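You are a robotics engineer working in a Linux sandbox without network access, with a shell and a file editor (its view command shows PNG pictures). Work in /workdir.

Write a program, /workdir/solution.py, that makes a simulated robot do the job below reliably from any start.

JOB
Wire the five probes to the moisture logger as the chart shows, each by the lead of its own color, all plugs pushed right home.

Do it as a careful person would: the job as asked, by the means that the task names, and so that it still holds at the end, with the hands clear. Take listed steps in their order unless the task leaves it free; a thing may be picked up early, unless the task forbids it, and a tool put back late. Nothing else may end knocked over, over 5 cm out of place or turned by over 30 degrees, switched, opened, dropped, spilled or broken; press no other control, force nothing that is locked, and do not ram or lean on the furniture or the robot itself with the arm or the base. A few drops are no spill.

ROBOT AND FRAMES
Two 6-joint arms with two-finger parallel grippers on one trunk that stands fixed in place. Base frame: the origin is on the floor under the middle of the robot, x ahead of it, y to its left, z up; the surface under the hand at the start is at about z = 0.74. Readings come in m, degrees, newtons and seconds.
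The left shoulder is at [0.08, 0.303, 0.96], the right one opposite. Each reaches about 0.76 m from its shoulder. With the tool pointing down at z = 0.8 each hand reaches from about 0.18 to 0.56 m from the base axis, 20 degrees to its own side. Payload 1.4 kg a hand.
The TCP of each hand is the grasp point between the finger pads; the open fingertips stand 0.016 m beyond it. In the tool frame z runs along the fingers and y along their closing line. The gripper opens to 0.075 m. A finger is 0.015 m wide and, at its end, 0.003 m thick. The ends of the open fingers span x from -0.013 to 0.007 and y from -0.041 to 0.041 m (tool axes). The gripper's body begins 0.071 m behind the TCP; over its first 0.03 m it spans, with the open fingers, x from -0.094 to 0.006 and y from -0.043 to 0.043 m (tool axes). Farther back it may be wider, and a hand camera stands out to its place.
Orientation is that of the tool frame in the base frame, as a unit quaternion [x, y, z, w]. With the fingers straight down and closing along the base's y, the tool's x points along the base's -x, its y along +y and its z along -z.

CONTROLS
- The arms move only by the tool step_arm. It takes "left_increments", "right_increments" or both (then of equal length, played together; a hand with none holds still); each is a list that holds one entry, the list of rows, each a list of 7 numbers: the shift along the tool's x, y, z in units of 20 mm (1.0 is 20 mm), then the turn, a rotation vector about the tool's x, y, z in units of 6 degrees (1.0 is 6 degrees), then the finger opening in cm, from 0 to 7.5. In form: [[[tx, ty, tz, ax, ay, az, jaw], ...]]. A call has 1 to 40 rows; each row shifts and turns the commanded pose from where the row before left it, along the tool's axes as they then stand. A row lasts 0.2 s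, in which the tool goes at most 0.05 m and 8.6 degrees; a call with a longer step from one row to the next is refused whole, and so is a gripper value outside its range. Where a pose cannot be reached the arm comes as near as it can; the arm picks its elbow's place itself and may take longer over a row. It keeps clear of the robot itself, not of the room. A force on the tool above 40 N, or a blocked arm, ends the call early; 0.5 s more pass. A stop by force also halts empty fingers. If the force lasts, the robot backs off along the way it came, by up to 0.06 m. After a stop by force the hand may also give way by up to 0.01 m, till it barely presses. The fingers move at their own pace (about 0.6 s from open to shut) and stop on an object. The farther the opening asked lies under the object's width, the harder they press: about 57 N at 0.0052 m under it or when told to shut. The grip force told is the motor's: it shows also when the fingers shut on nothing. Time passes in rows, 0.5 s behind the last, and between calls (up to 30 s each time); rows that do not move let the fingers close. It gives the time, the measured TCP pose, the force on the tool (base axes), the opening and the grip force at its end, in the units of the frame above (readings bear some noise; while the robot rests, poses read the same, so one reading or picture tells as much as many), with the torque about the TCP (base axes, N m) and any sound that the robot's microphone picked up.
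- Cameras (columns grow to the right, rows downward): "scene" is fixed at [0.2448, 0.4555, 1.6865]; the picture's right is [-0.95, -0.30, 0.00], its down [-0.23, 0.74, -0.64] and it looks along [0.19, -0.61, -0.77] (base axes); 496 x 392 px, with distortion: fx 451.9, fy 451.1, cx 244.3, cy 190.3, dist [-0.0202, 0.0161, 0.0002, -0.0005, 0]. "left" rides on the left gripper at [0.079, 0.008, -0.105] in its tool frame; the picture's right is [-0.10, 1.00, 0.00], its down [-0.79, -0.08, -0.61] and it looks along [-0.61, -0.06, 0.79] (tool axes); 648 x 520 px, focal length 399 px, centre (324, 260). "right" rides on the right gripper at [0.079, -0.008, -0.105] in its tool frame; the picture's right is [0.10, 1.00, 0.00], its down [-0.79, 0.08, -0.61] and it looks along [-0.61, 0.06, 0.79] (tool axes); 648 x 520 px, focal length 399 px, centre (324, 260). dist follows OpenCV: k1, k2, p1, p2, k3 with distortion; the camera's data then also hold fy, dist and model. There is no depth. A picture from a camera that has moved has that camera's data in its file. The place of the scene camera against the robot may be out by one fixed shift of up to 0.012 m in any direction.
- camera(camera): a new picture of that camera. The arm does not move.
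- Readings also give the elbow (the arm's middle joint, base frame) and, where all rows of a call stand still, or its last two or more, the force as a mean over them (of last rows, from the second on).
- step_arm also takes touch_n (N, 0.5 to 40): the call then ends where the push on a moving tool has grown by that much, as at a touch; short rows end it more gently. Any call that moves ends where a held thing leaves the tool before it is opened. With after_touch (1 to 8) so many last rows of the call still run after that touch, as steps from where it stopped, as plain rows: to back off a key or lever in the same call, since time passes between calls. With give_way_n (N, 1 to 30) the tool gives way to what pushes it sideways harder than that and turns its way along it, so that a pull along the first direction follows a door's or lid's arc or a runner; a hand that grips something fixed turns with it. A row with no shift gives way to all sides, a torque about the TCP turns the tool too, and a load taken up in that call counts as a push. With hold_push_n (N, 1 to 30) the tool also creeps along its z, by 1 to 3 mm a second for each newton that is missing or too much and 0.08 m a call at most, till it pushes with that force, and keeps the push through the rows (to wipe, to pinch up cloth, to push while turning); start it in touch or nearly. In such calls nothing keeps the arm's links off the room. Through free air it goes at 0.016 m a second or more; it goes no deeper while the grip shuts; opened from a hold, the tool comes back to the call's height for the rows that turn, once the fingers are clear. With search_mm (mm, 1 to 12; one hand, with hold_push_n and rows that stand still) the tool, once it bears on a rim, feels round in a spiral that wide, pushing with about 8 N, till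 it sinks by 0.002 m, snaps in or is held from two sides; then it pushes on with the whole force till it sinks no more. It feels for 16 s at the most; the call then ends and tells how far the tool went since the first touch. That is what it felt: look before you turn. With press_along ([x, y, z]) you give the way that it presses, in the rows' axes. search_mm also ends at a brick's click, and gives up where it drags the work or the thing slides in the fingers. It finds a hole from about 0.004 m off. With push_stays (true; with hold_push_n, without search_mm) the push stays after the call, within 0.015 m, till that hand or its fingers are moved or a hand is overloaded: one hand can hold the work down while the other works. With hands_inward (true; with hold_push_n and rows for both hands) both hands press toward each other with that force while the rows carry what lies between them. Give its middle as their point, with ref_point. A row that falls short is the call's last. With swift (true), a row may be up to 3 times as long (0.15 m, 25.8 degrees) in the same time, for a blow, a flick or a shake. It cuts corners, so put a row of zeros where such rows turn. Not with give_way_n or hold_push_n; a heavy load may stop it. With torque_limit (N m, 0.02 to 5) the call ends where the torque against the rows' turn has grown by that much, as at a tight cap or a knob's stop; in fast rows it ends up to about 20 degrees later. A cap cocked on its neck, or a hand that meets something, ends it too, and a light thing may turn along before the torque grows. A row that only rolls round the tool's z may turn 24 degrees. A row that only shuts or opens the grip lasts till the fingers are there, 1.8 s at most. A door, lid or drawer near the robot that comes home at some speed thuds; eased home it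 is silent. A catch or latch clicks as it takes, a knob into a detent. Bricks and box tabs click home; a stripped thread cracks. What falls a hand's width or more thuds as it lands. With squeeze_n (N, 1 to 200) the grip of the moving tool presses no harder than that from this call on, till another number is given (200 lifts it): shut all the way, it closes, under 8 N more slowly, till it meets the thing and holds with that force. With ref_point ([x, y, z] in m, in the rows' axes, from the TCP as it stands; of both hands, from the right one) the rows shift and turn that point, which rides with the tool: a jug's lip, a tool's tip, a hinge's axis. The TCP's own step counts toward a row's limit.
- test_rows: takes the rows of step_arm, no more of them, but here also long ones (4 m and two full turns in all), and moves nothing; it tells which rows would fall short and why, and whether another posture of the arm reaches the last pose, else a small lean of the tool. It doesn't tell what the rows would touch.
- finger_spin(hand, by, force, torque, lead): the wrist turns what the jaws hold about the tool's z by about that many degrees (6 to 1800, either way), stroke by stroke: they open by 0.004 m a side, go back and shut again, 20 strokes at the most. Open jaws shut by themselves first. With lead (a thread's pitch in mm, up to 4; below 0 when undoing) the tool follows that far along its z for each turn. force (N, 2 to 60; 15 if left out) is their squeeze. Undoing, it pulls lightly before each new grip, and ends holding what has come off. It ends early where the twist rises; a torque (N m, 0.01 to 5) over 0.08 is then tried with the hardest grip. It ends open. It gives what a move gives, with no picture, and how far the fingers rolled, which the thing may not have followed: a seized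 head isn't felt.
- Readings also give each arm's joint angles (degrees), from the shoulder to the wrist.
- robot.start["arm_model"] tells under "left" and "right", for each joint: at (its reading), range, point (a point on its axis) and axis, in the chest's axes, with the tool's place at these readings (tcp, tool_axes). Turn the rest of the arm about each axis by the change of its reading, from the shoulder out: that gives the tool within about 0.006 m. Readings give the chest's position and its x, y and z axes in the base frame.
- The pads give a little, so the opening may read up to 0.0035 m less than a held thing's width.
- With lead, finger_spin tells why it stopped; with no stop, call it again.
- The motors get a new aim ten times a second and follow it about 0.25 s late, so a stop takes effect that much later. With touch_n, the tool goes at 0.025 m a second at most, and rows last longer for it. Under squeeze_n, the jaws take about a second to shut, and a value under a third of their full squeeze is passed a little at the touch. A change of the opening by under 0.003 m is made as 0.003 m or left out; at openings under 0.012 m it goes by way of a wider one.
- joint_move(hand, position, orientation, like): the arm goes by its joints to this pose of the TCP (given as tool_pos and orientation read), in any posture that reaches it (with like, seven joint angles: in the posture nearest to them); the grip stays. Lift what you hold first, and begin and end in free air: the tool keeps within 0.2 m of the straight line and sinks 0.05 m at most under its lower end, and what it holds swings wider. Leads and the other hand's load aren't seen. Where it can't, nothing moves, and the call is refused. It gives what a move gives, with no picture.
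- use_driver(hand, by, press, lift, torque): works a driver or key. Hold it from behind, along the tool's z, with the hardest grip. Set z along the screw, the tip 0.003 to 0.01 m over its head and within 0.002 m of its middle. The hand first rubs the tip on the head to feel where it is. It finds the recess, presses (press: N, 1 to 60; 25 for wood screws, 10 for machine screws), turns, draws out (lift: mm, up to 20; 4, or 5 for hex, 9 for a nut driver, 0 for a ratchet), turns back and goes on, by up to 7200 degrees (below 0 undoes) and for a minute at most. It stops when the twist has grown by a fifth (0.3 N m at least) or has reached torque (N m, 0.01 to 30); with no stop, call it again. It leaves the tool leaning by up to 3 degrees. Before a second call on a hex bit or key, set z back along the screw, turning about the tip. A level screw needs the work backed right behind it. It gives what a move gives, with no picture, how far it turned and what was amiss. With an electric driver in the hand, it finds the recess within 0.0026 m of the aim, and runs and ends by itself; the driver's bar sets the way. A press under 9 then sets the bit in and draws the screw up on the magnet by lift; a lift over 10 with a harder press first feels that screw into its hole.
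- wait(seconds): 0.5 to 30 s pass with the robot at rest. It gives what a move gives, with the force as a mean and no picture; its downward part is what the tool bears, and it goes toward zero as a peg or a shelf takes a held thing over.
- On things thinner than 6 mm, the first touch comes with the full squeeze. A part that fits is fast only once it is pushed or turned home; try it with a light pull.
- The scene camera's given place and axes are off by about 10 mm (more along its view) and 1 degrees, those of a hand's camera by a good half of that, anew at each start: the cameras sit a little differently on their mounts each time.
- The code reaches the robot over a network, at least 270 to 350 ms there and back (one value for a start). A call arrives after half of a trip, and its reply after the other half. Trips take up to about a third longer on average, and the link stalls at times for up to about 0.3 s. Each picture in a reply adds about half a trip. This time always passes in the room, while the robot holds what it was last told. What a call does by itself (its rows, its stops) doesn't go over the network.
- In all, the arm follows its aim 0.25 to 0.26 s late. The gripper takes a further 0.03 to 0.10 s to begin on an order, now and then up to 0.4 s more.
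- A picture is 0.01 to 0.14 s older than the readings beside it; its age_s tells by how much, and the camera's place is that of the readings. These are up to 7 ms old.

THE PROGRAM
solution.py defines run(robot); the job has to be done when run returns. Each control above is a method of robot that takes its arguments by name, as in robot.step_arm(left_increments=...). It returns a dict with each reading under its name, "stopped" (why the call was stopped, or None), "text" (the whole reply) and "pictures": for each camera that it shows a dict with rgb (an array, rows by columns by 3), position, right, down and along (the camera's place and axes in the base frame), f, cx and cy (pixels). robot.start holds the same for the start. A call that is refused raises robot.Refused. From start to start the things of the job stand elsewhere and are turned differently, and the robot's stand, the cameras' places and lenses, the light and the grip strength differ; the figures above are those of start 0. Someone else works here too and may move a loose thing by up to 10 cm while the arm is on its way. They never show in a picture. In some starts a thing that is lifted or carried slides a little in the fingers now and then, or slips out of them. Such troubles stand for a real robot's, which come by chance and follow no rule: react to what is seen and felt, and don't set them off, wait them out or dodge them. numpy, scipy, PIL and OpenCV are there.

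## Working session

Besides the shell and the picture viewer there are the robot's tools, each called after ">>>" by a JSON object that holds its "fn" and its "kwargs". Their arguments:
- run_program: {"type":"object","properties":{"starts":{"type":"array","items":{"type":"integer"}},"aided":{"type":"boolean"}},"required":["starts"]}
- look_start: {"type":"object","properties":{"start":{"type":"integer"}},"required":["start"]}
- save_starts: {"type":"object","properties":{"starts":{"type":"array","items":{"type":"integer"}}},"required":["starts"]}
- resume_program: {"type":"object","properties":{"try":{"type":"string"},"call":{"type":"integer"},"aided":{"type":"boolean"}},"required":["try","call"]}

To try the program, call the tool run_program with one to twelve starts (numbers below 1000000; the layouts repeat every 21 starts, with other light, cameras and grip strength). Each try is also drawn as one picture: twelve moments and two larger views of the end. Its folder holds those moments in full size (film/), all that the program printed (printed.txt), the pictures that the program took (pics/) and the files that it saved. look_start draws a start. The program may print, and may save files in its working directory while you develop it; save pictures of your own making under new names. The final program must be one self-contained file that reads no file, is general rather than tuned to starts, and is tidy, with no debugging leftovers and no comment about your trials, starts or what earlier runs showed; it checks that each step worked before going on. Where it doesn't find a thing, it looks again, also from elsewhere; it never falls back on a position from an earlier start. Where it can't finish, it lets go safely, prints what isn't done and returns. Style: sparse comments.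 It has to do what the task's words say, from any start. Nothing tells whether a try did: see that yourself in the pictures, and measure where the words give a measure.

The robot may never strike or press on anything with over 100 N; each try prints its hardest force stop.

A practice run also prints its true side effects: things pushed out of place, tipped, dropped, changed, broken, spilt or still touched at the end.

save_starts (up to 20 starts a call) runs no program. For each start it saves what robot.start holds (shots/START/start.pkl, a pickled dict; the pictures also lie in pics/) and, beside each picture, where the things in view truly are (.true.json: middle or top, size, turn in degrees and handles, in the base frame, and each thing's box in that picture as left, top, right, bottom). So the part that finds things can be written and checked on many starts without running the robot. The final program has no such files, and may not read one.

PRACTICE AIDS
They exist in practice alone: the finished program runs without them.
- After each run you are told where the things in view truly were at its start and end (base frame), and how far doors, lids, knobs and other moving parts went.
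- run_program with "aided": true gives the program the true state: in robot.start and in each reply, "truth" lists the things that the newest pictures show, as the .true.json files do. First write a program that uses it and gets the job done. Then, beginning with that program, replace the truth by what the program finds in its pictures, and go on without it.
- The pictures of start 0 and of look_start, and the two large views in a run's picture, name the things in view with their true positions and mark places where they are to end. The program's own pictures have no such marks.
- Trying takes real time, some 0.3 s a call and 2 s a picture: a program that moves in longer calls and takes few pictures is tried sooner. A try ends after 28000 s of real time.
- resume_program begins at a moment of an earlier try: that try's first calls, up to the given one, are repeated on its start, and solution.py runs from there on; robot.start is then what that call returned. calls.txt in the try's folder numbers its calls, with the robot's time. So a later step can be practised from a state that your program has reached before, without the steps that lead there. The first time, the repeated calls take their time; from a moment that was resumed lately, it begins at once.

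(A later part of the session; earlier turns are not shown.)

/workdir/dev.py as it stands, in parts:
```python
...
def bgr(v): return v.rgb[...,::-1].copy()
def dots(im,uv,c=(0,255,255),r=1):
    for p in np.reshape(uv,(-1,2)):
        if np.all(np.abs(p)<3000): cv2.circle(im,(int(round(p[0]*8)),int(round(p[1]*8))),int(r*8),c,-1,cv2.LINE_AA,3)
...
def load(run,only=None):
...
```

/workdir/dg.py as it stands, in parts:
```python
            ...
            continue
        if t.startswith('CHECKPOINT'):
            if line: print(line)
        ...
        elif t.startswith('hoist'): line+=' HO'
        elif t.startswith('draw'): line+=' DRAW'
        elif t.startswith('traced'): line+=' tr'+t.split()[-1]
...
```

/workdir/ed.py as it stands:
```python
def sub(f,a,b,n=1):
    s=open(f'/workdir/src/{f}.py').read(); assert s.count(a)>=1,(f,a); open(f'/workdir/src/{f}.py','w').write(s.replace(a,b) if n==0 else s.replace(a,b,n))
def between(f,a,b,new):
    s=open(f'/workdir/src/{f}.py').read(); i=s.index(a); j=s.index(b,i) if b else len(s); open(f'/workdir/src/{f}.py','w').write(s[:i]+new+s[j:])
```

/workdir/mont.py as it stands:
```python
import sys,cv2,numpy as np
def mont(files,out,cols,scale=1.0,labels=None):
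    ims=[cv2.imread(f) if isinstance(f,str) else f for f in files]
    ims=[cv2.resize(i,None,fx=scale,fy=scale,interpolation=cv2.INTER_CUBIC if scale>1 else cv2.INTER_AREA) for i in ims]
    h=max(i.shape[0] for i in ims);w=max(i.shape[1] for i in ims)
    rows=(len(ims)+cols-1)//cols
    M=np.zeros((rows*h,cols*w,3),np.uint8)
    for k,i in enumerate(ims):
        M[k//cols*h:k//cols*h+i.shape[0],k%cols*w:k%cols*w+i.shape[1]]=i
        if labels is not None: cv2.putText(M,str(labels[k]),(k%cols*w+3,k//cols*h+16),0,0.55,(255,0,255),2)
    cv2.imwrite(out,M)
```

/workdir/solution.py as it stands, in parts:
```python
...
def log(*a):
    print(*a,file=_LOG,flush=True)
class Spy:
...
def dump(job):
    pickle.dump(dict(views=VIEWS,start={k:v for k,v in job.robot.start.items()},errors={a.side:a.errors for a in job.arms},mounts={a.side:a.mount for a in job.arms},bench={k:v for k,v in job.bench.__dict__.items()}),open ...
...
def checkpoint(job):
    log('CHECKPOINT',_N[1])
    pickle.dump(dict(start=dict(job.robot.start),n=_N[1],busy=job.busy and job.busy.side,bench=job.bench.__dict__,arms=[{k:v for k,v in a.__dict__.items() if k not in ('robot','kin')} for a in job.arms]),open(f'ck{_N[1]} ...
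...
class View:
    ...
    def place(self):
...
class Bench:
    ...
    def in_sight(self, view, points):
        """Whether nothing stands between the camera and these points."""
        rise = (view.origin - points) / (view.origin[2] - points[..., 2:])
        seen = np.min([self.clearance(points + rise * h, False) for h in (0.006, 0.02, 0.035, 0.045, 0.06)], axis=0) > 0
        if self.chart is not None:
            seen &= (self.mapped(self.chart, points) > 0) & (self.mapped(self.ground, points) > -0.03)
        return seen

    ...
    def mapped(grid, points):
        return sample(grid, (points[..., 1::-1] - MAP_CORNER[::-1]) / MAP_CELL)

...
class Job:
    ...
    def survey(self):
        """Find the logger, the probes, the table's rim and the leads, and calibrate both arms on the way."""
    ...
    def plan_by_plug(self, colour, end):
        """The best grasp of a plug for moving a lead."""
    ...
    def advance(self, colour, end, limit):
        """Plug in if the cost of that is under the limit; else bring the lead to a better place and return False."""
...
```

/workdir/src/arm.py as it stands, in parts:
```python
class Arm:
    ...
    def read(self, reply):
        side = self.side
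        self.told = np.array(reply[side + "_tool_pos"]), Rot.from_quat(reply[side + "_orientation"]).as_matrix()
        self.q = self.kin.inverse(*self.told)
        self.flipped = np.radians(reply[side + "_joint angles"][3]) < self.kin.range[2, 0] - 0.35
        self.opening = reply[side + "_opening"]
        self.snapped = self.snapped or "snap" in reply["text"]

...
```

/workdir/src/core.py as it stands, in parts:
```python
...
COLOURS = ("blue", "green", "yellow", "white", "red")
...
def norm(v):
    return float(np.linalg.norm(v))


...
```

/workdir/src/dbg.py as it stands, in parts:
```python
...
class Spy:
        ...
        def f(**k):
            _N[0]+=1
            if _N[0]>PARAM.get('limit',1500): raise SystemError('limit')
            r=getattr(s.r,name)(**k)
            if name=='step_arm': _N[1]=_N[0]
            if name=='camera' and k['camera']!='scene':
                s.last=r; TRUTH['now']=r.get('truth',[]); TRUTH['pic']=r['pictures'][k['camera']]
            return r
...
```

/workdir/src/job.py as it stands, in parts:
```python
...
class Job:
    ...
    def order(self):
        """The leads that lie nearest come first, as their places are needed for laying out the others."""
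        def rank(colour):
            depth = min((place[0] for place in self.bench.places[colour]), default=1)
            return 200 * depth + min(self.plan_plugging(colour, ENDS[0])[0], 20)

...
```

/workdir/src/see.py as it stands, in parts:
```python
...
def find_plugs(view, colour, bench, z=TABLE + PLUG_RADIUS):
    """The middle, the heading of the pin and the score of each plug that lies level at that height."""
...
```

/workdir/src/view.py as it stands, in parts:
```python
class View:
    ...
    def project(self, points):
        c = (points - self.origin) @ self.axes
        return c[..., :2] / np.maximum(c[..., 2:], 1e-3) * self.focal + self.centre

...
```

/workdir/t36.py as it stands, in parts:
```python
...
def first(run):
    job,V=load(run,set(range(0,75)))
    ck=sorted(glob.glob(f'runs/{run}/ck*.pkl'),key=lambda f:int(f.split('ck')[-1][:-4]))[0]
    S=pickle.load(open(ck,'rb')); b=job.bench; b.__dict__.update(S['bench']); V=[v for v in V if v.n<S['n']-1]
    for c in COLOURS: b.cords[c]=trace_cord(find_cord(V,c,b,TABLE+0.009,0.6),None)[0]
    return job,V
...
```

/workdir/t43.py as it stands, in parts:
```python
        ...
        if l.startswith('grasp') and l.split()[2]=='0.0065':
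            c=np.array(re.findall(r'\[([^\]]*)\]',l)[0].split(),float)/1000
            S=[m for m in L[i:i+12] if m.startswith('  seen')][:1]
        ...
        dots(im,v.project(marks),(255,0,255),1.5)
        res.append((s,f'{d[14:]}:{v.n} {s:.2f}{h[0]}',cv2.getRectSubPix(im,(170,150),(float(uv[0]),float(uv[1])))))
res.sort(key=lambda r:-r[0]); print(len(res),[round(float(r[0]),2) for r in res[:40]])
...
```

```bash
cd /workdir && cat > t45.py <<'E'
from t36 import *
for d in sorted(glob.glob('runs/022_start*')):
    ck=sorted(glob.glob(f'{d}/ck*.pkl'),key=lambda f:int(f.split('ck')[-1][:-4]))[0]
    B=pickle.load(open(ck,'rb'))['bench']; print(d[-7:],' '.join(c[0]+':'+''.join('(%d,%d)'%tuple(p[:2]*1000) for p,_ in B['plugs'][c]) for c in COLOURS))
E
python3 t45.py
```

```text
start10 b:(362,-487)(409,-477) g:(607,-133)(647,-158) y:(373,129)(420,114) w:(569,182)(613,200) r:(656,-443)(703,-442)
start11 b:(372,-409)(325,-407) g:(658,-248)(704,-235) y:(397,173)(440,191) w:(644,91)(690,104) r:(638,-447)(686,-453)
start12 b:(459,-420)(418,-443) g:(657,-197)(697,-214) y:(447,227)(409,198) w:(606,262)(647,237) r:(650,-391)(693,-409)
start13 b:(364,-456)(318,-445) g:(589,-129)(635,-128) y:(462,213)(423,184) w:(636,198)(681,186) r:(559,-470)(603,-489)
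start14 b:(396,-444)(444,-447) g:(668,-132)(712,-150) y:(408,134)(454,129) w:(595,254)(643,246) r:(661,-473)(705,-487)
start15 b:(358,56)(317,79) g:(582,388)(629,390) y:(308,720)(355,709) w:(616,664)(570,650) r:(589,90)(635,95)
start16 b:(395,-442)(351,-462) g:(626,-209)(580,-209) y:(354,58)(309,61) w:(480,251)(527,260) r:(607,-381)(650,-391)
start17 b:(371,121)(323,107) g:(603,392)(649,380) y:(371,644)(324,654) w:(523,755)(573,746) r:(583,35)(629,24)
_start5 b:(426,-475)(376,-489) g:(685,-97)(641,-79) y:(419,127)(372,117) w:(710,80) r:(623,-484)(670,-484)
_start9 b:(376,-462)(330,-446) g:(599,-214)(647,-212) y:(369,46)(322,38) w:(715,58)(277,-637) r:(574,-447)(623,-454)
```

View /workdir/v/a.png

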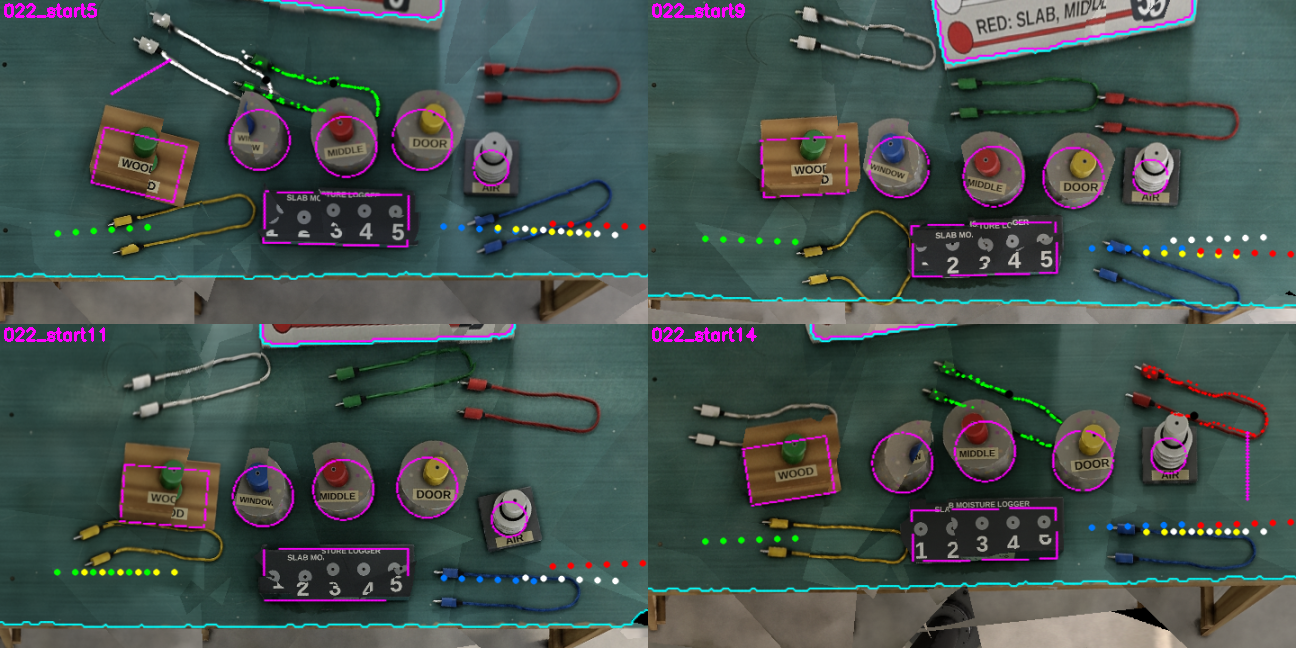

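```bash
cd /workdir && cat build.sh && python3 - <<'E'
from ed import *
sub('bench','(self.mapped(self.ground, points) > -0.03)','(self.mapped(self.ground, points) > -0.012)')
sub('job','depth = min((place[0]','depth = max((place[0]')
E
cat > src/e25.py <<'E'


def run(robot):
    job = Job(Spy(robot))
    try:
        job.survey()
        far = [c for c in job.order() if job.plan_by_plug(c, 'port').cost > 5]
        log('far', far)
        for colour in far:
            for k in range(4):
                checkpoint(job)
                job.advance(colour, 'port', -9)
                if job.bench.places[colour] and max(p[0] for p in job.bench.places[colour]) < 0.52: break
    finally:
        dump(job)
E
./build.sh e25; echo "{'limit':330}" > param; tail -3 solution.py
```

```text
#!/bin/bash
cd /workdir; cat src/core.py src/dbg.py src/view.py src/arm.py src/see.py src/bench.py src/plan.py src/job.py $@ > solution.py; python3 -c "import ast;ast.parse(open('solution.py').read())"
        print("Not finished:", reason)
    finally:
        dump(job)
cat: e25: No such file or directory
```

```bash
cd /workdir && ./build.sh src/e25.py; tail -3 solution.py
```

```text
                if job.bench.places[colour] and max(p[0] for p in job.bench.places[colour]) < 0.52: break
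    finally:
        dump(job)
```

>>> {"fn": "run_program", "kwargs": {"starts": [5,9,11,14], "aided": true}}

```text
start 5: the program ran to its end; ended at 576 s after 195 calls; force stops 0; side effects: none; picture: runs/023_start5/film.png
truly, at the start (base frame, m): blue probe lead middle [0.448, -0.598, 0.743]; blue probe plug middle [0.386, -0.487, 0.746], turned 25.0 degrees; blue probe plug middle [0.431, -0.472, 0.746], turned 49.0 degrees; green probe lead middle [0.641, -0.21, 0.743]; green probe plug middle [0.653, -0.081, 0.746], turned 154.0 degrees; green probe plug middle [0.698, -0.099, 0.746], turned 152.0 degrees; yellow probe lead middle [0.436, 0.0, 0.743]; yellow probe plug middle [0.385, 0.117, 0.746], turned 45.0 degrees; yellow probe plug middle [0.431, 0.127, 0.746], turned 24.0 degrees; white probe lead middle [0.684, -0.037, 0.743]; white probe plug middle [0.722, 0.085, 0.746], turned 125.0 degrees; white probe plug middle [0.765, 0.062, 0.746], turned 138.0 degrees; red probe lead middle [0.66, -0.611, 0.743]; red probe plug middle [0.636, -0.486, 0.746], turned 39.0 degrees; red probe plug middle [0.684, -0.486, 0.746], turned 170.0 degrees; air probe stand middle [0.52, -0.485, 0.775], turned -92.0 degrees
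truly, at the end (base frame, m): blue probe lead middle [0.448, -0.598, 0.743]; blue probe plug middle [0.386, -0.487, 0.747], turned 65.0 degrees; blue probe plug middle [0.431, -0.472, 0.747], turned 131.0 degrees; green probe lead middle [0.33, -0.581, 0.648]; green probe plug middle [0.465, -0.642, 0.747], turned -116.0 degrees; yellow probe lead middle [0.436, 0.0, 0.743]; yellow probe plug middle [0.385, 0.117, 0.746], turned 45.0 degrees; yellow probe plug middle [0.431, 0.127, 0.746], turned 13.0 degrees; white probe lead middle [0.471, 0.16, 0.748]; white probe plug middle [0.439, -0.024, 0.747], turned -6.0 degrees; white probe plug middle [0.632, 0.25, 0.747], turned 111.0 degrees; red probe lead middle [0.66, -0.611, 0.743]; red probe plug middle [0.636, -0.486, 0.746], turned 39.0 degrees; red probe plug middle [0.684, -0.486, 0.746], turned 170.0 degrees; oak test block middle [0.526, 0.097, 0.775], turned -104.0 degrees; window slab core middle [0.567, -0.1, 0.775], turned -95.0 degrees

start 9: the program ran to its end; ended at 172 s after 59 calls; force stops 0; side effects: none; picture: runs/023_start9/film.png
truly, at the start (base frame, m): blue probe lead middle [0.323, -0.563, 0.743]; blue probe plug middle [0.339, -0.436, 0.746], turned -13.0 degrees; blue probe plug middle [0.385, -0.451, 0.746], turned 1.0 degrees; green probe lead middle [0.634, -0.32, 0.743]; green probe plug middle [0.603, -0.196, 0.746], turned 166.0 degrees; green probe plug middle [0.651, -0.193, 0.746], turned 175.0 degrees; yellow probe lead middle [0.362, -0.051, 0.743]; yellow probe plug middle [0.322, 0.047, 0.746], turned 124.0 degrees; yellow probe plug middle [0.369, 0.057, 0.746], turned 19.0 degrees; white probe lead middle [0.718, -0.052, 0.743]; white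 probe plug middle [0.715, 0.075, 0.746], turned 151.0 degrees; white probe plug middle [0.762, 0.068, 0.746], turned 160.0 degrees; red probe lead middle [0.599, -0.558, 0.743]; red probe plug middle [0.582, -0.431, 0.746], turned 34.0 degrees; red probe plug middle [0.63, -0.434, 0.746], turned 166.0 degrees; moisture logger middle [0.378, -0.23, 0.762], turned -88.0 degrees
truly, at the end (base frame, m): blue probe lead middle [0.323, -0.563, 0.743]; blue probe plug middle [0.339, -0.436, 0.746], turned -13.0 degrees; blue probe plug middle [0.385, -0.451, 0.746], turned 1.0 degrees; green probe lead middle [0.634, -0.32, 0.743]; green probe plug middle [0.603, -0.196, 0.746], turned 166.0 degrees; green probe plug middle [0.651, -0.193, 0.746], turned 175.0 degrees; yellow probe lead middle [0.362, -0.051, 0.743]; yellow probe plug middle [0.322, 0.047, 0.746], turned 124.0 degrees; yellow probe plug middle [0.369, 0.057, 0.746], turned 19.0 degrees; white probe lead middle [0.718, -0.052, 0.743]; white probe plug middle [0.715, 0.075, 0.746], turned 151.0 degrees; white probe plug middle [0.762, 0.068, 0.746], turned 160.0 degrees; red probe lead middle [0.599, -0.558, 0.743]; red probe plug middle [0.582, -0.431, 0.746], turned 34.0 degrees; red probe plug middle [0.63, -0.434, 0.746], turned 166.0 degrees; moisture logger middle [0.378, -0.23, 0.762], turned -88.0 degrees

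start 11: the program ran to its end; ended at 338 s after 119 calls; force stops 0; side effects: none; picture: runs/023_start11/film.png
truly, at the start (base frame, m): blue probe lead middle [0.346, -0.53, 0.743]; blue probe plug middle [0.328, -0.404, 0.746], turned 4.0 degrees; blue probe plug middle [0.376, -0.406, 0.746], turned 28.0 degrees; green probe lead middle [0.714, -0.359, 0.743]; green probe plug middle [0.661, -0.243, 0.746], turned 176.0 degrees; green probe plug middle [0.707, -0.231, 0.746], turned -175.0 degrees; yellow probe lead middle [0.434, 0.064, 0.743]; yellow probe plug middle [0.401, 0.176, 0.746], turned 161.0 degrees; yellow probe plug middle [0.445, 0.195, 0.746], turned 28.0 degrees; white probe lead middle [0.707, -0.019, 0.743]; white probe plug middle [0.649, 0.095, 0.746], turned 176.0 degrees; red probe lead middle [0.649, -0.569, 0.743]; red probe plug middle [0.641, -0.442, 0.746], turned 30.0 degrees; red probe plug middle [0.689, -0.448, 0.746], turned 161.0 degrees; moisture logger middle [0.375, -0.22, 0.762], turned -90.0 degrees; door slab core middle [0.52, -0.371, 0.775], turned -91.0 degrees
truly, at the end (base frame, m): blue probe lead middle [0.346, -0.53, 0.743]; blue probe plug middle [0.328, -0.404, 0.746], turned 4.0 degrees; blue probe plug middle [0.376, -0.406, 0.746], turned 28.0 degrees; green probe lead middle [0.714, -0.359, 0.743]; green probe plug middle [0.707, -0.231, 0.746], turned -175.0 degrees; yellow probe lead middle [0.434, 0.064, 0.743]; yellow probe plug middle [0.401, 0.176, 0.746], turned 161.0 degrees; yellow probe plug middle [0.445, 0.195, 0.746], turned 28.0 degrees; white probe lead middle [0.417, 0.169, 0.743]; white probe plug middle [0.595, 0.217, 0.747], turned 81.0 degrees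; white probe plug middle [0.361, -0.009, 0.748], turned -118.0 degrees; red probe lead middle [0.649, -0.569, 0.743]; red probe plug middle [0.641, -0.442, 0.746], turned 30.0 degrees; red probe plug middle [0.689, -0.448, 0.746], turned 161.0 degrees; oak test block middle [0.508, 0.066, 0.775], turned -96.0 degrees; window slab core middle [0.506, -0.099, 0.775], turned -97.0 degrees

start 14: the program ran to its end; ended at 566 s after 211 calls; force stops 0; side effects: none; picture: runs/023_start14/film.png
truly, at the start (base frame, m): blue probe lead middle [0.393, -0.576, 0.743]; blue probe plug middle [0.379, -0.449, 0.746], turned 2.0 degrees; blue probe plug middle [0.427, -0.453, 0.746], turned 26.0 degrees; green probe lead middle [0.627, -0.271, 0.743]; green probe plug middle [0.657, -0.146, 0.746], turned 155.0 degrees; green probe plug middle [0.7, -0.166, 0.746], turned 145.0 degrees; yellow probe lead middle [0.416, -0.001, 0.743]; yellow probe plug middle [0.401, 0.126, 0.746], turned 28.0 degrees; yellow probe plug middle [0.449, 0.122, 0.746], turned 7.0 degrees; white probe lead middle [0.613, 0.112, 0.743]; white probe plug middle [0.589, 0.241, 0.746], turned 161.0 degrees; white probe plug middle [0.636, 0.232, 0.746], turned 161.0 degrees; red probe lead middle [0.624, -0.608, 0.743]; red probe plug middle [0.642, -0.481, 0.746], turned 20.0 degrees; red probe plug middle [0.687, -0.497, 0.746], turned 151.0 degrees; moisture logger middle [0.425, -0.22, 0.762], turned -90.0 degrees
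truly, at the end (base frame, m): blue probe lead middle [0.392, -0.576, 0.743]; blue probe plug middle [0.379, -0.449, 0.746], turned 2.0 degrees; blue probe plug middle [0.427, -0.453, 0.746], turned 66.0 degrees; green probe lead middle [0.633, -0.272, 0.743]; green probe plug middle [0.657, -0.145, 0.747], turned 0.0 degrees; green probe plug middle [0.702, -0.168, 0.747], turned 106.0 degrees; yellow probe lead middle [0.416, -0.001, 0.743]; white probe plug middle [0.589, 0.241, 0.746], turned 161.0 degrees; white probe plug middle [0.636, 0.232, 0.746], turned 161.0 degrees; red probe lead middle [0.481, -0.527, 0.747]; red probe plug middle [0.448, -0.677, 0.747], turned -14.0 degrees; red probe plug middle [0.422, -0.599, 0.747], turned -10.0 degrees; middle slab core middle [0.564, -0.223, 0.775], turned -90.0 degrees; window slab core middle [0.547, -0.087, 0.775], turned -76.0 degrees; moisture logger middle [0.425, -0.22, 0.762], turned -90.0 degrees; door slab core middle [0.545, -0.385, 0.775], turned -85.0 degrees
```

```bash
cd /workdir; sed -i "s/elif t.startswith('draw'): line+=' DRAW'/elif t.startswith('draw'): line+=' DRAW'\n        elif t.startswith('drag'): line+=' DRAG'+str([int(x) for x in nums(t)[:6]]).replace(' ','')/" dg.py; for s in 5 9 11 14; do python3 dg.py 023_start$s | cut -c1-200; tail -1 runs/023_start$s/log.txt | cut -c1-100; done; grep -h 'far\|by plug' runs/023_start9/log.txt; grep -h 'by cord\|by plug\|^drag\|  look' runs/023_start{5,14}/log.txt
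```

```text
== runs/023_start5
55 g (681,-101>69)v2 port:inf tr0.31 g (683,-100>67)(639,-83>66)v3 port:inf GRc[180,-15,12][-4,0,3] MISS
80 g (681,-99>58)v2 port:inf tr0.23 tr0.34 g (639,-80>68)(682,-101>65)v6 port:inf GR[-18,-24,24] ! crowded
98 g (684,-100>64)v1 port:inf tr0.34 g (639,-83>67)(682,-101>66)v3 port:inf GRc[180,8,-36] unseen
109 g (685,-100>63)v1 port:inf tr0.17 tr0.27 g (682,-101>66)(639,-83>68)v6 port:inf GRc[18,0,-24] unseen[2,-3,1] HO
144 w (711,85>62)(754,61>62)v1 port:inf tr0.28 w (705,87>60)(747,65>62)v3 port:inf
153 w (711,86>62)(754,63>64)v1 port:inf tr0.43 w (706,86>60)(748,64>61)v3 port:inf DRAG[712,90,742]
173 w (639,131>94)(758,65>63)v1 port:inf GL[180,16,0][1,0,3] put[428,-46] HO
#195 left t 575.5 p [429.4 -10.2 795.8] lag [ 0.4 -1.9 -1.4  1.4  0.4 -0.2] F [ 1.2  1.3 -3.1] open 
== runs/023_start9

far []
== runs/023_start11
56 w (640,94>108)(685,107>106)v1 port:inf GL[-18,-8,-33] unseen
63 w (641,92>98)(686,108>102)v1 port:inf GL[180,16,12] ! replan 6.4
68 w (642,94>106)(687,107>109)v1 port:inf tr0.44 w (644,94>107)(690,107>107)v3 port:inf GLc[162,-8,-36][1,4,1] MISS
89 w (639,92>109)(688,106>108)v1 port:inf tr0.41 w (641,93>108)(690,108>106)v3 port:inf GL[180,24,24][-4,1,3] put[356,-40] HO
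#119 left t 338.0 p [360.   -9.3 807. ] lag [ 0.5 -1.7 -1.   1.1 -0.5 -0.2] F [ 0.6  1.1 -2.8] open 
== runs/023_start14
54 r (656,-474>72)(701,-488>72)v1 port:inf GR[180,24,-12] ! replan 35.8
61 r (658,-475>72)(704,-490>71)v1 port:inf tr0.46 r (657,-476>71)(702,-490>71)v3 port:inf DRAG[601,-649,742]
81 r v1 port:inf tr0.25 r (673,-536>42)v3 port:inf GRc[-144,8,-36][5,0,-1] MISS
102 r v1 port:inf tr0.2 tr0.26 r (680,-536>32)(635,-557>-148)v6 port:inf GRc[180,-15,12][-3,-2,2] HO
136 g (670,-137>68)(713,-156>66)v1 port:inf tr0.27 g (668,-138>65)(711,-157>66)v3 port:inf GRc[36,0,-36][-3,-6,-2] MISS
157 g (668,-138>61)(710,-162>70)v1 port:inf tr0.31 g (668,-139>66)(711,-162>72)v3 port:inf GRc[180,8,-24] unseen[3,2,4] MISS
178 g (668,-138>67)(710,-163>70)v1 port:inf tr0.32 g (668,-138>66)(711,-163>69)v3 port:inf GRc[-128,8,-36][2,2,2] MISS
200 g (667,-130>68)(713,-152>78)v1 port:inf tr0.28 g (669,-137>66)(714,-155>69)v3 port:inf GRc[52,8,-36] unseen
  seen 211 None
  by plug right [ 375.3 -462.   746.5] 0.0 16.7
  by plug right [ 330.5 -446.2  746.5] 0.0 16.7
  by plug left [318.9  38.2 746.5] 0.0 12.8
  by plug left [367.8  47.9 746.5] 0.0 12.8
  by plug right [318.9  38.2 746.5] 0.0 20.9
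  by plug right [367.8  47.9 746.5] 0.0 20.9
  by plug right [ 597.5 -212.   746.5] 0.4 26.5
  by plug right [ 644.1 -209.5  746.5] 1.8 27.9
  by plug right [ 574.6 -445.4  746.5] 3.1 28.3
  by plug right [ 622.3 -448.4  746.5] 1.8 25.2
  by plug right [ 277.1 -635.3  746.5] 0.0 25.0
far []
  by plug right [ 421.  -472.5  746.5] 0.0 18.5
  by plug right [ 376.9 -486.9  746.5] 0.0 18.5
  by plug left [418.6 126.6 746.5] 1.0 15.1
  by plug left [371.2 116.8 746.5] 0.0 14.1
  by plug right [418.6 126.6 746.5] 2.0 28.8
  by plug right [371.2 116.8 746.5] 1.1 27.9
  by plug right [ 622.  -482.9  746.5] 3.7 27.2
  by plug right [ 669.  -482.3  746.5] 12.7 36.2
  by plug right [ 681.1 -101.2  746.5] 36.4 70.4
  by plug right [639.1 -83.  746.5] 47.3 81.3
  by cord right [ 650.6 -209.1  742. ] 15.63 52.46 0.24
  by plug right [639.8 -80.7 746.5] 47.6 81.6
  by plug right [ 682.9 -101.6  746.5] 17.4 51.4
  by plug right [ 684.6 -100.5  746.5] 37.0 71.0
  by plug right [639.1 -83.1 746.5] 47.3 81.3
  by plug right [ 682.9 -101.2  746.5] 56.5 90.6
  by cord right [ 624.4 -126.2  795.7] 17.1 52.46 0.04
  by plug right [ 685.2 -100.5  746.5] 36.8 70.9
  by plug right [ 682.8 -101.2  746.5] 37.6 71.7
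  by plug right [639.2 -83.3 746.5] 47.3 81.3
  by cord right [ 608.3 -176.   742. ] 7.85 52.46 0.11
  by cord right [ 642.5 -114.3  742. ] 49.5 43.45 0.0
drag left [[712.1  90.4 742. ]
  look 167
  look 172
  by plug left [639.8 131.2 746.5] 6.0 39.1
  by plug right [ 394.6 -444.3  746.5] 0.0 20.8
  by plug right [ 443.4 -449.   746.5] 0.0 20.8
  by plug left [410.3 133.6 746.5] 0.0 19.7
  by plug left [457.3 127.9 746.5] 0.4 20.2
  by plug right [410.3 133.6 746.5] 1.6 30.2
  by plug right [457.3 127.9 746.5] 2.5 31.0
  by plug left [596.7 252.8 746.5] 0.4 32.6
  by plug left [643.9 244.6 746.5] 1.8 33.9
  by plug right [ 657.1 -476.2  746.5] 10.2 36.3
  by plug right [ 656.3 -474.4  746.5] 9.8 35.8
  by plug right [ 658.4 -475.8  746.5] 55.8 81.9
  by plug right [ 657.5 -476.2  746.5] 30.4 56.4
  by cord right [ 621.3 -577.2  742. ] 26.73 40.45 0.1
drag right [[ 601.8 -649.7  742. ]
  look 74
  look 80
  by cord right [ 605.2 -604.9  742. ] 12.13 40.45 0.1
  by cord right [ 568.1 -633.4  742. ] 6.26 40.45 0.14
  by cord right [ 678.3 -228.5  742. ] 16.8 50.9 0.16
  by plug right [ 668.6 -138.5  746.5] 36.0 72.3
  by cord right [ 643.6 -322.9  742. ] 17.73 50.9 0.01
  by cord right [ 668.  -306.4  742. ] 26.65 50.9 0.04
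  by plug right [ 667.8 -130.6  746.5] 37.1 73.4
  by cord right [ 664.  -150.1  742. ] 25.71 50.9 0.23
```

```bash
cd /workdir && cat > t46.py <<'E'
from dev import *
import re
res=[]
for d in sys.argv[1:]:
  for d in sorted(glob.glob(f'runs/{d}*')):
    L=open(d+'/log.txt').read().split('\n'); want={}
    for i,l in enumerate(L):
        if l.startswith('grasp') and l.split()[2]=='0.002':
            B=re.findall(r'\[([^\]]*)\]',l); c=np.array(B[0].split(),float)/1000; ang=np.array(B[1].split(),float)
            end=next((j for j in range(i+1,len(L)) if L[j].startswith('CHECKPOINT')),len(L)); part=L[i:end]
            S=[m for m in part if m.startswith('  seen')][:2]; H=[m for m in part if m.startswith('  holds')]
            if len(S)<2 or not H: continue
            for m in S:
                if 'None' not in m: c=c+np.array(re.findall(r'\[([^\]]*)\]',m)[0].replace(',',' ').split(),float)/1000
            off=[m for m in part if m.startswith('  off')][0]
            want[int(S[1].split()[1])]=(c,ang,H[0].split()[1][0]+' %.1f'%(1000*float(H[0].split()[2])),off[6:])
    job,V=load(d,set(want))
    for v in V:
        c,ang,h,off=want[v.n]; im=bgr(v); dots(im,v.project(c),(255,0,255),3)
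        tip=v.p+v.R@np.array([0.0015,0,0.016]); dots(im,v.project(np.array([tip+v.R[:,2]*s for s in np.linspace(0,0.024,7)])),(0,255,255),1)
        im=im[90:330,184:464].copy(); cv2.putText(im,f'{ang.astype(int).tolist()} {h}',(3,34),0,0.5,(0,255,255),1); cv2.putText(im,off,(3,50),0,0.5,(0,255,255),1)
        res.append((f'{d[14:]}:{v.n}',im))
mont([r[1] for r in res],'v/a.png',4,1.0,[r[0] for r in res])
E
python3 t46.py 023
```

```text
(no output)
```

View /workdir/v/a.png

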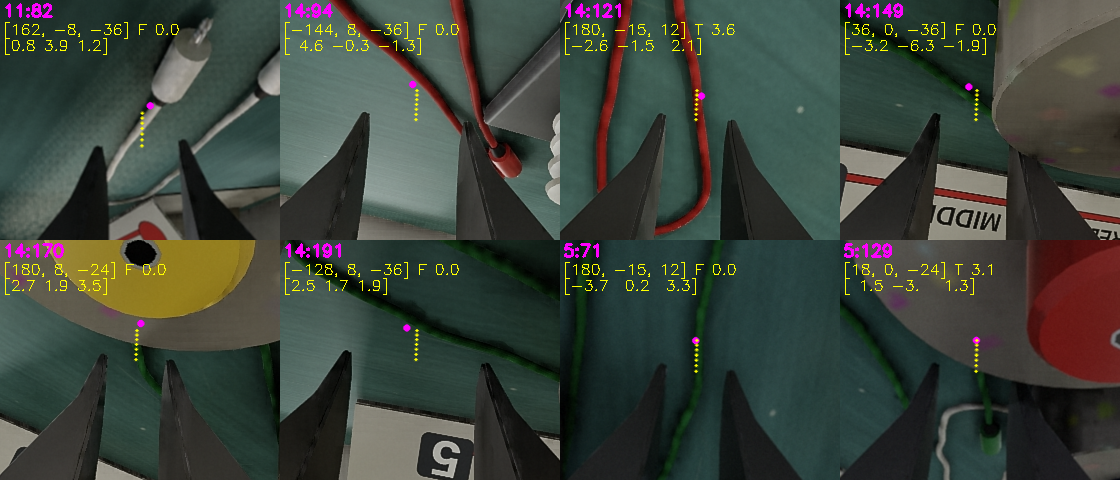

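```bash
cd /workdir && sed -n '/^#71 pic/,/holds/p' runs/023_start5/log.txt | cut -c1-130; sed -n '/^#170 pic/,/holds/p' runs/023_start14/log.txt | cut -c1-130;  sed -n '/^#121 pic/,/holds/p' runs/023_start14/log.txt | cut -c1-130; cat > t47.py <<'E'
from t36 import *
job,V=first('023_start9'); b=job.bench
p=np.array([0.277,-0.635,0.7465]); print(b.mapped(b.ground,p))
ims=[]
for v in V:
    for c,a,s,g in find_plugs(v,'white',b):
        if norm(c-p)<0.03: uv=v.project(c); print(v.n,s,g); ims.append(cv2.getRectSubPix(bgr(v),(200,160),(float(uv[0]),float(uv[1]))))
mont(ims,'v/a.png',4,1.5)
E
python3 t47.py
```

```text
#71 pic right p [ 641.7 -217.3  781.5]
  seen 71 (array([ 0.5, -0. ,  0. ]), array([ -7. , -99.8]))
#72 right t 212.9 p [ 647.8 -216.3  773.1] lag [ 0.3  1.  -0.4 -0.7 -0.9  0.5] F [-15.   -0.4   2.3] open 21.8 0.0 elbow 39.7 39.6
#73 right t 214.7 p [ 642.5 -214.3  766.4] lag [ 0.3  1.1  0.1 -0.1 -0.9  0. ] F [-0.9 -0.7  1.3] open 21.8 0.1 elbow 40.5 40.4 
#74 right t 216.6 p [ 651.  -213.3  757.9] lag [ 0.4  1.2 -0.5 -0.8 -0.6  0.7] F [-15.1  -1.    2.6] open 21.8 0.0 elbow 36.9 36.6
#75 right t 218.2 p [ 649.4 -214.7  754.2] lag [ 0.1  1.9 -0.8  0.3 -0.1  0. ] F [-6.3 -0.6  2.1] open 21.8 0.0 elbow 37.2 37.2 
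#76 right t 219.6 p [ 649.4 -215.3  753.4] lag [ 0.   2.3  0.4 -0.4  0.  -0. ] F [-0.3 -0.9  4.3] open 21.5 0.1 elbow 37.1 36.6 
  off [-3.7  0.2  3.3]
#77 right t 221.7 p [ 651.  -213.8  752.8] lag [-0.   2.2  0.4  0.3  0.3  0.1] F [-10.4  -0.2   3.8] open 0.0 40.5 elbow 36.9 36.7
#78 right t 223.0 p [ 651.  -213.8  752.8] lag [-0.   2.2  0.4  0.3  0.3  0.1] F [-10.8  -0.7   5.2] open 0.0 41.5 elbow 36.9 36.7
  holds False 0.0
#170 pic right p [ 629.  -329.4  783.4]
  seen 170 None
#171 right t 470.9 p [ 630.1 -327.2  771.7] lag [ 0.1  1.  -0.5 -1.5  0.5  0.5] F [-14.4   0.4   1.2] open 21.6 0.1 elbow 44.6 44.
#172 right t 473.0 p [ 636.3 -325.5  755.8] lag [ 0.2  1.4 -1.3 -0.9  0.5  0.5] F [-12.8  -0.3   1.1] open 21.6 0.0 elbow 41.7 41.
#173 right t 474.4 p [ 635.  -325.5  753.7] lag [ 0.2  2.4 -0.5 -0.7  0.5  0.5] F [-12.7   0.    5.1] open 21.6 0.7 elbow 42.8 42.
#174 right t 475.9 p [ 635.2 -325.6  753.5] lag [ 0.   2.2  0.6 -0.5  0.1  0. ] F [-14.8   0.9   5.7] open 21.6 0.3 elbow 42.4 42.
  off [2.7 1.9 3.5]
#175 right t 477.7 p [ 638.8 -328.8  754.9] lag [ 0.   2.3  0.3  0.6 -0.9 -0. ] F [-12.7  -0.2   5.7] open 0.0 16.1 elbow 42.0 42.
#176 right t 478.9 p [ 638.8 -328.8  754.9] lag [ 0.   2.3  0.3  0.6 -0.9 -0. ] F [-11.7  -0.6   5.6] open 0.0 16.1 elbow 42.0 42.
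  holds False 0.0
#121 pic right p [ 554.2 -624.8  779.8]
  seen 121 (array([ 0.8, -1.3,  0. ]), array([-85.2, -52.4]))
#122 right t 339.8 p [ 557.2 -627.6  772.2] lag [ 0.2  1.1 -0.8 -1.3 -0.8  0.4] F [-10.6   8.2   2.6] open 22.8 0.2 elbow 47.5 47.
#123 right t 342.0 p [ 561.8 -630.7  757.8] lag [ 0.2  1.9 -1.9 -0.3  0.4  0.5] F [-9.6  7.3  2.1] open 22.8 0.2 elbow 45.6 45.7 
#124 right t 343.4 p [ 559.8 -630.   754.5] lag [ 0.1  2.7 -0.8  0.3  0.3 -0. ] F [-7.7  6.   5.2] open 22.8 0.1 elbow 46.2 46.3 
#125 right t 344.9 p [ 559.6 -630.   754.3] lag [ 0.   2.9 -0.  -0.2  0.1  0. ] F [-9.4  7.1  6.9] open 22.8 0.7 elbow 46.2 46.1 
  off [-2.6 -1.5  2.1]
#126 right t 347.3 p [ 559.8 -629.8  752. ] lag [ 0.1  2.7 -0.3  0.4  0.4  0. ] F [-6.9  4.5  5.9] open 3.2 21.9 elbow 46.3 46.4 
#127 right t 348.5 p [ 559.5 -630.3  752.1] lag [ 0.2  2.8 -0.5  0.6  0.5 -0. ] F [-6.1  5.6  5.3] open 3.6 11.0 elbow 46.3 46.6 
#128 right t 350.4 p [ 555.5 -626.8  771.8] lag [ 0.1 -1.8  1.3  0.4  0.4 -0.7] F [ 8.9 -6.5 -1.7] open 3.6 11.5 elbow 48.7 48.5 
  holds True 0.0036Traceback (most recent call last):
  File "/workdir/t47.py", line 2, in <module>
    job,V=first('023_start9'); b=job.bench
          ~~~~~^^^^^^^^^^^^^^
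  File "/workdir/t36.py", line 5, in first
    ck=sorted(glob.glob(f'runs/{run}/ck*.pkl'),key=lambda f:int(f.split('ck')[-1][:-4]))[0]
       ~~~~~~~~~~~~~~~~~~~~~~~~~~~~~~~~~~~~~~~~~~~~~~~~~~~~~~~~~~~~~~~~~~~~~~~~~~~~~~~~~^^^
IndexError: list index out of range
```

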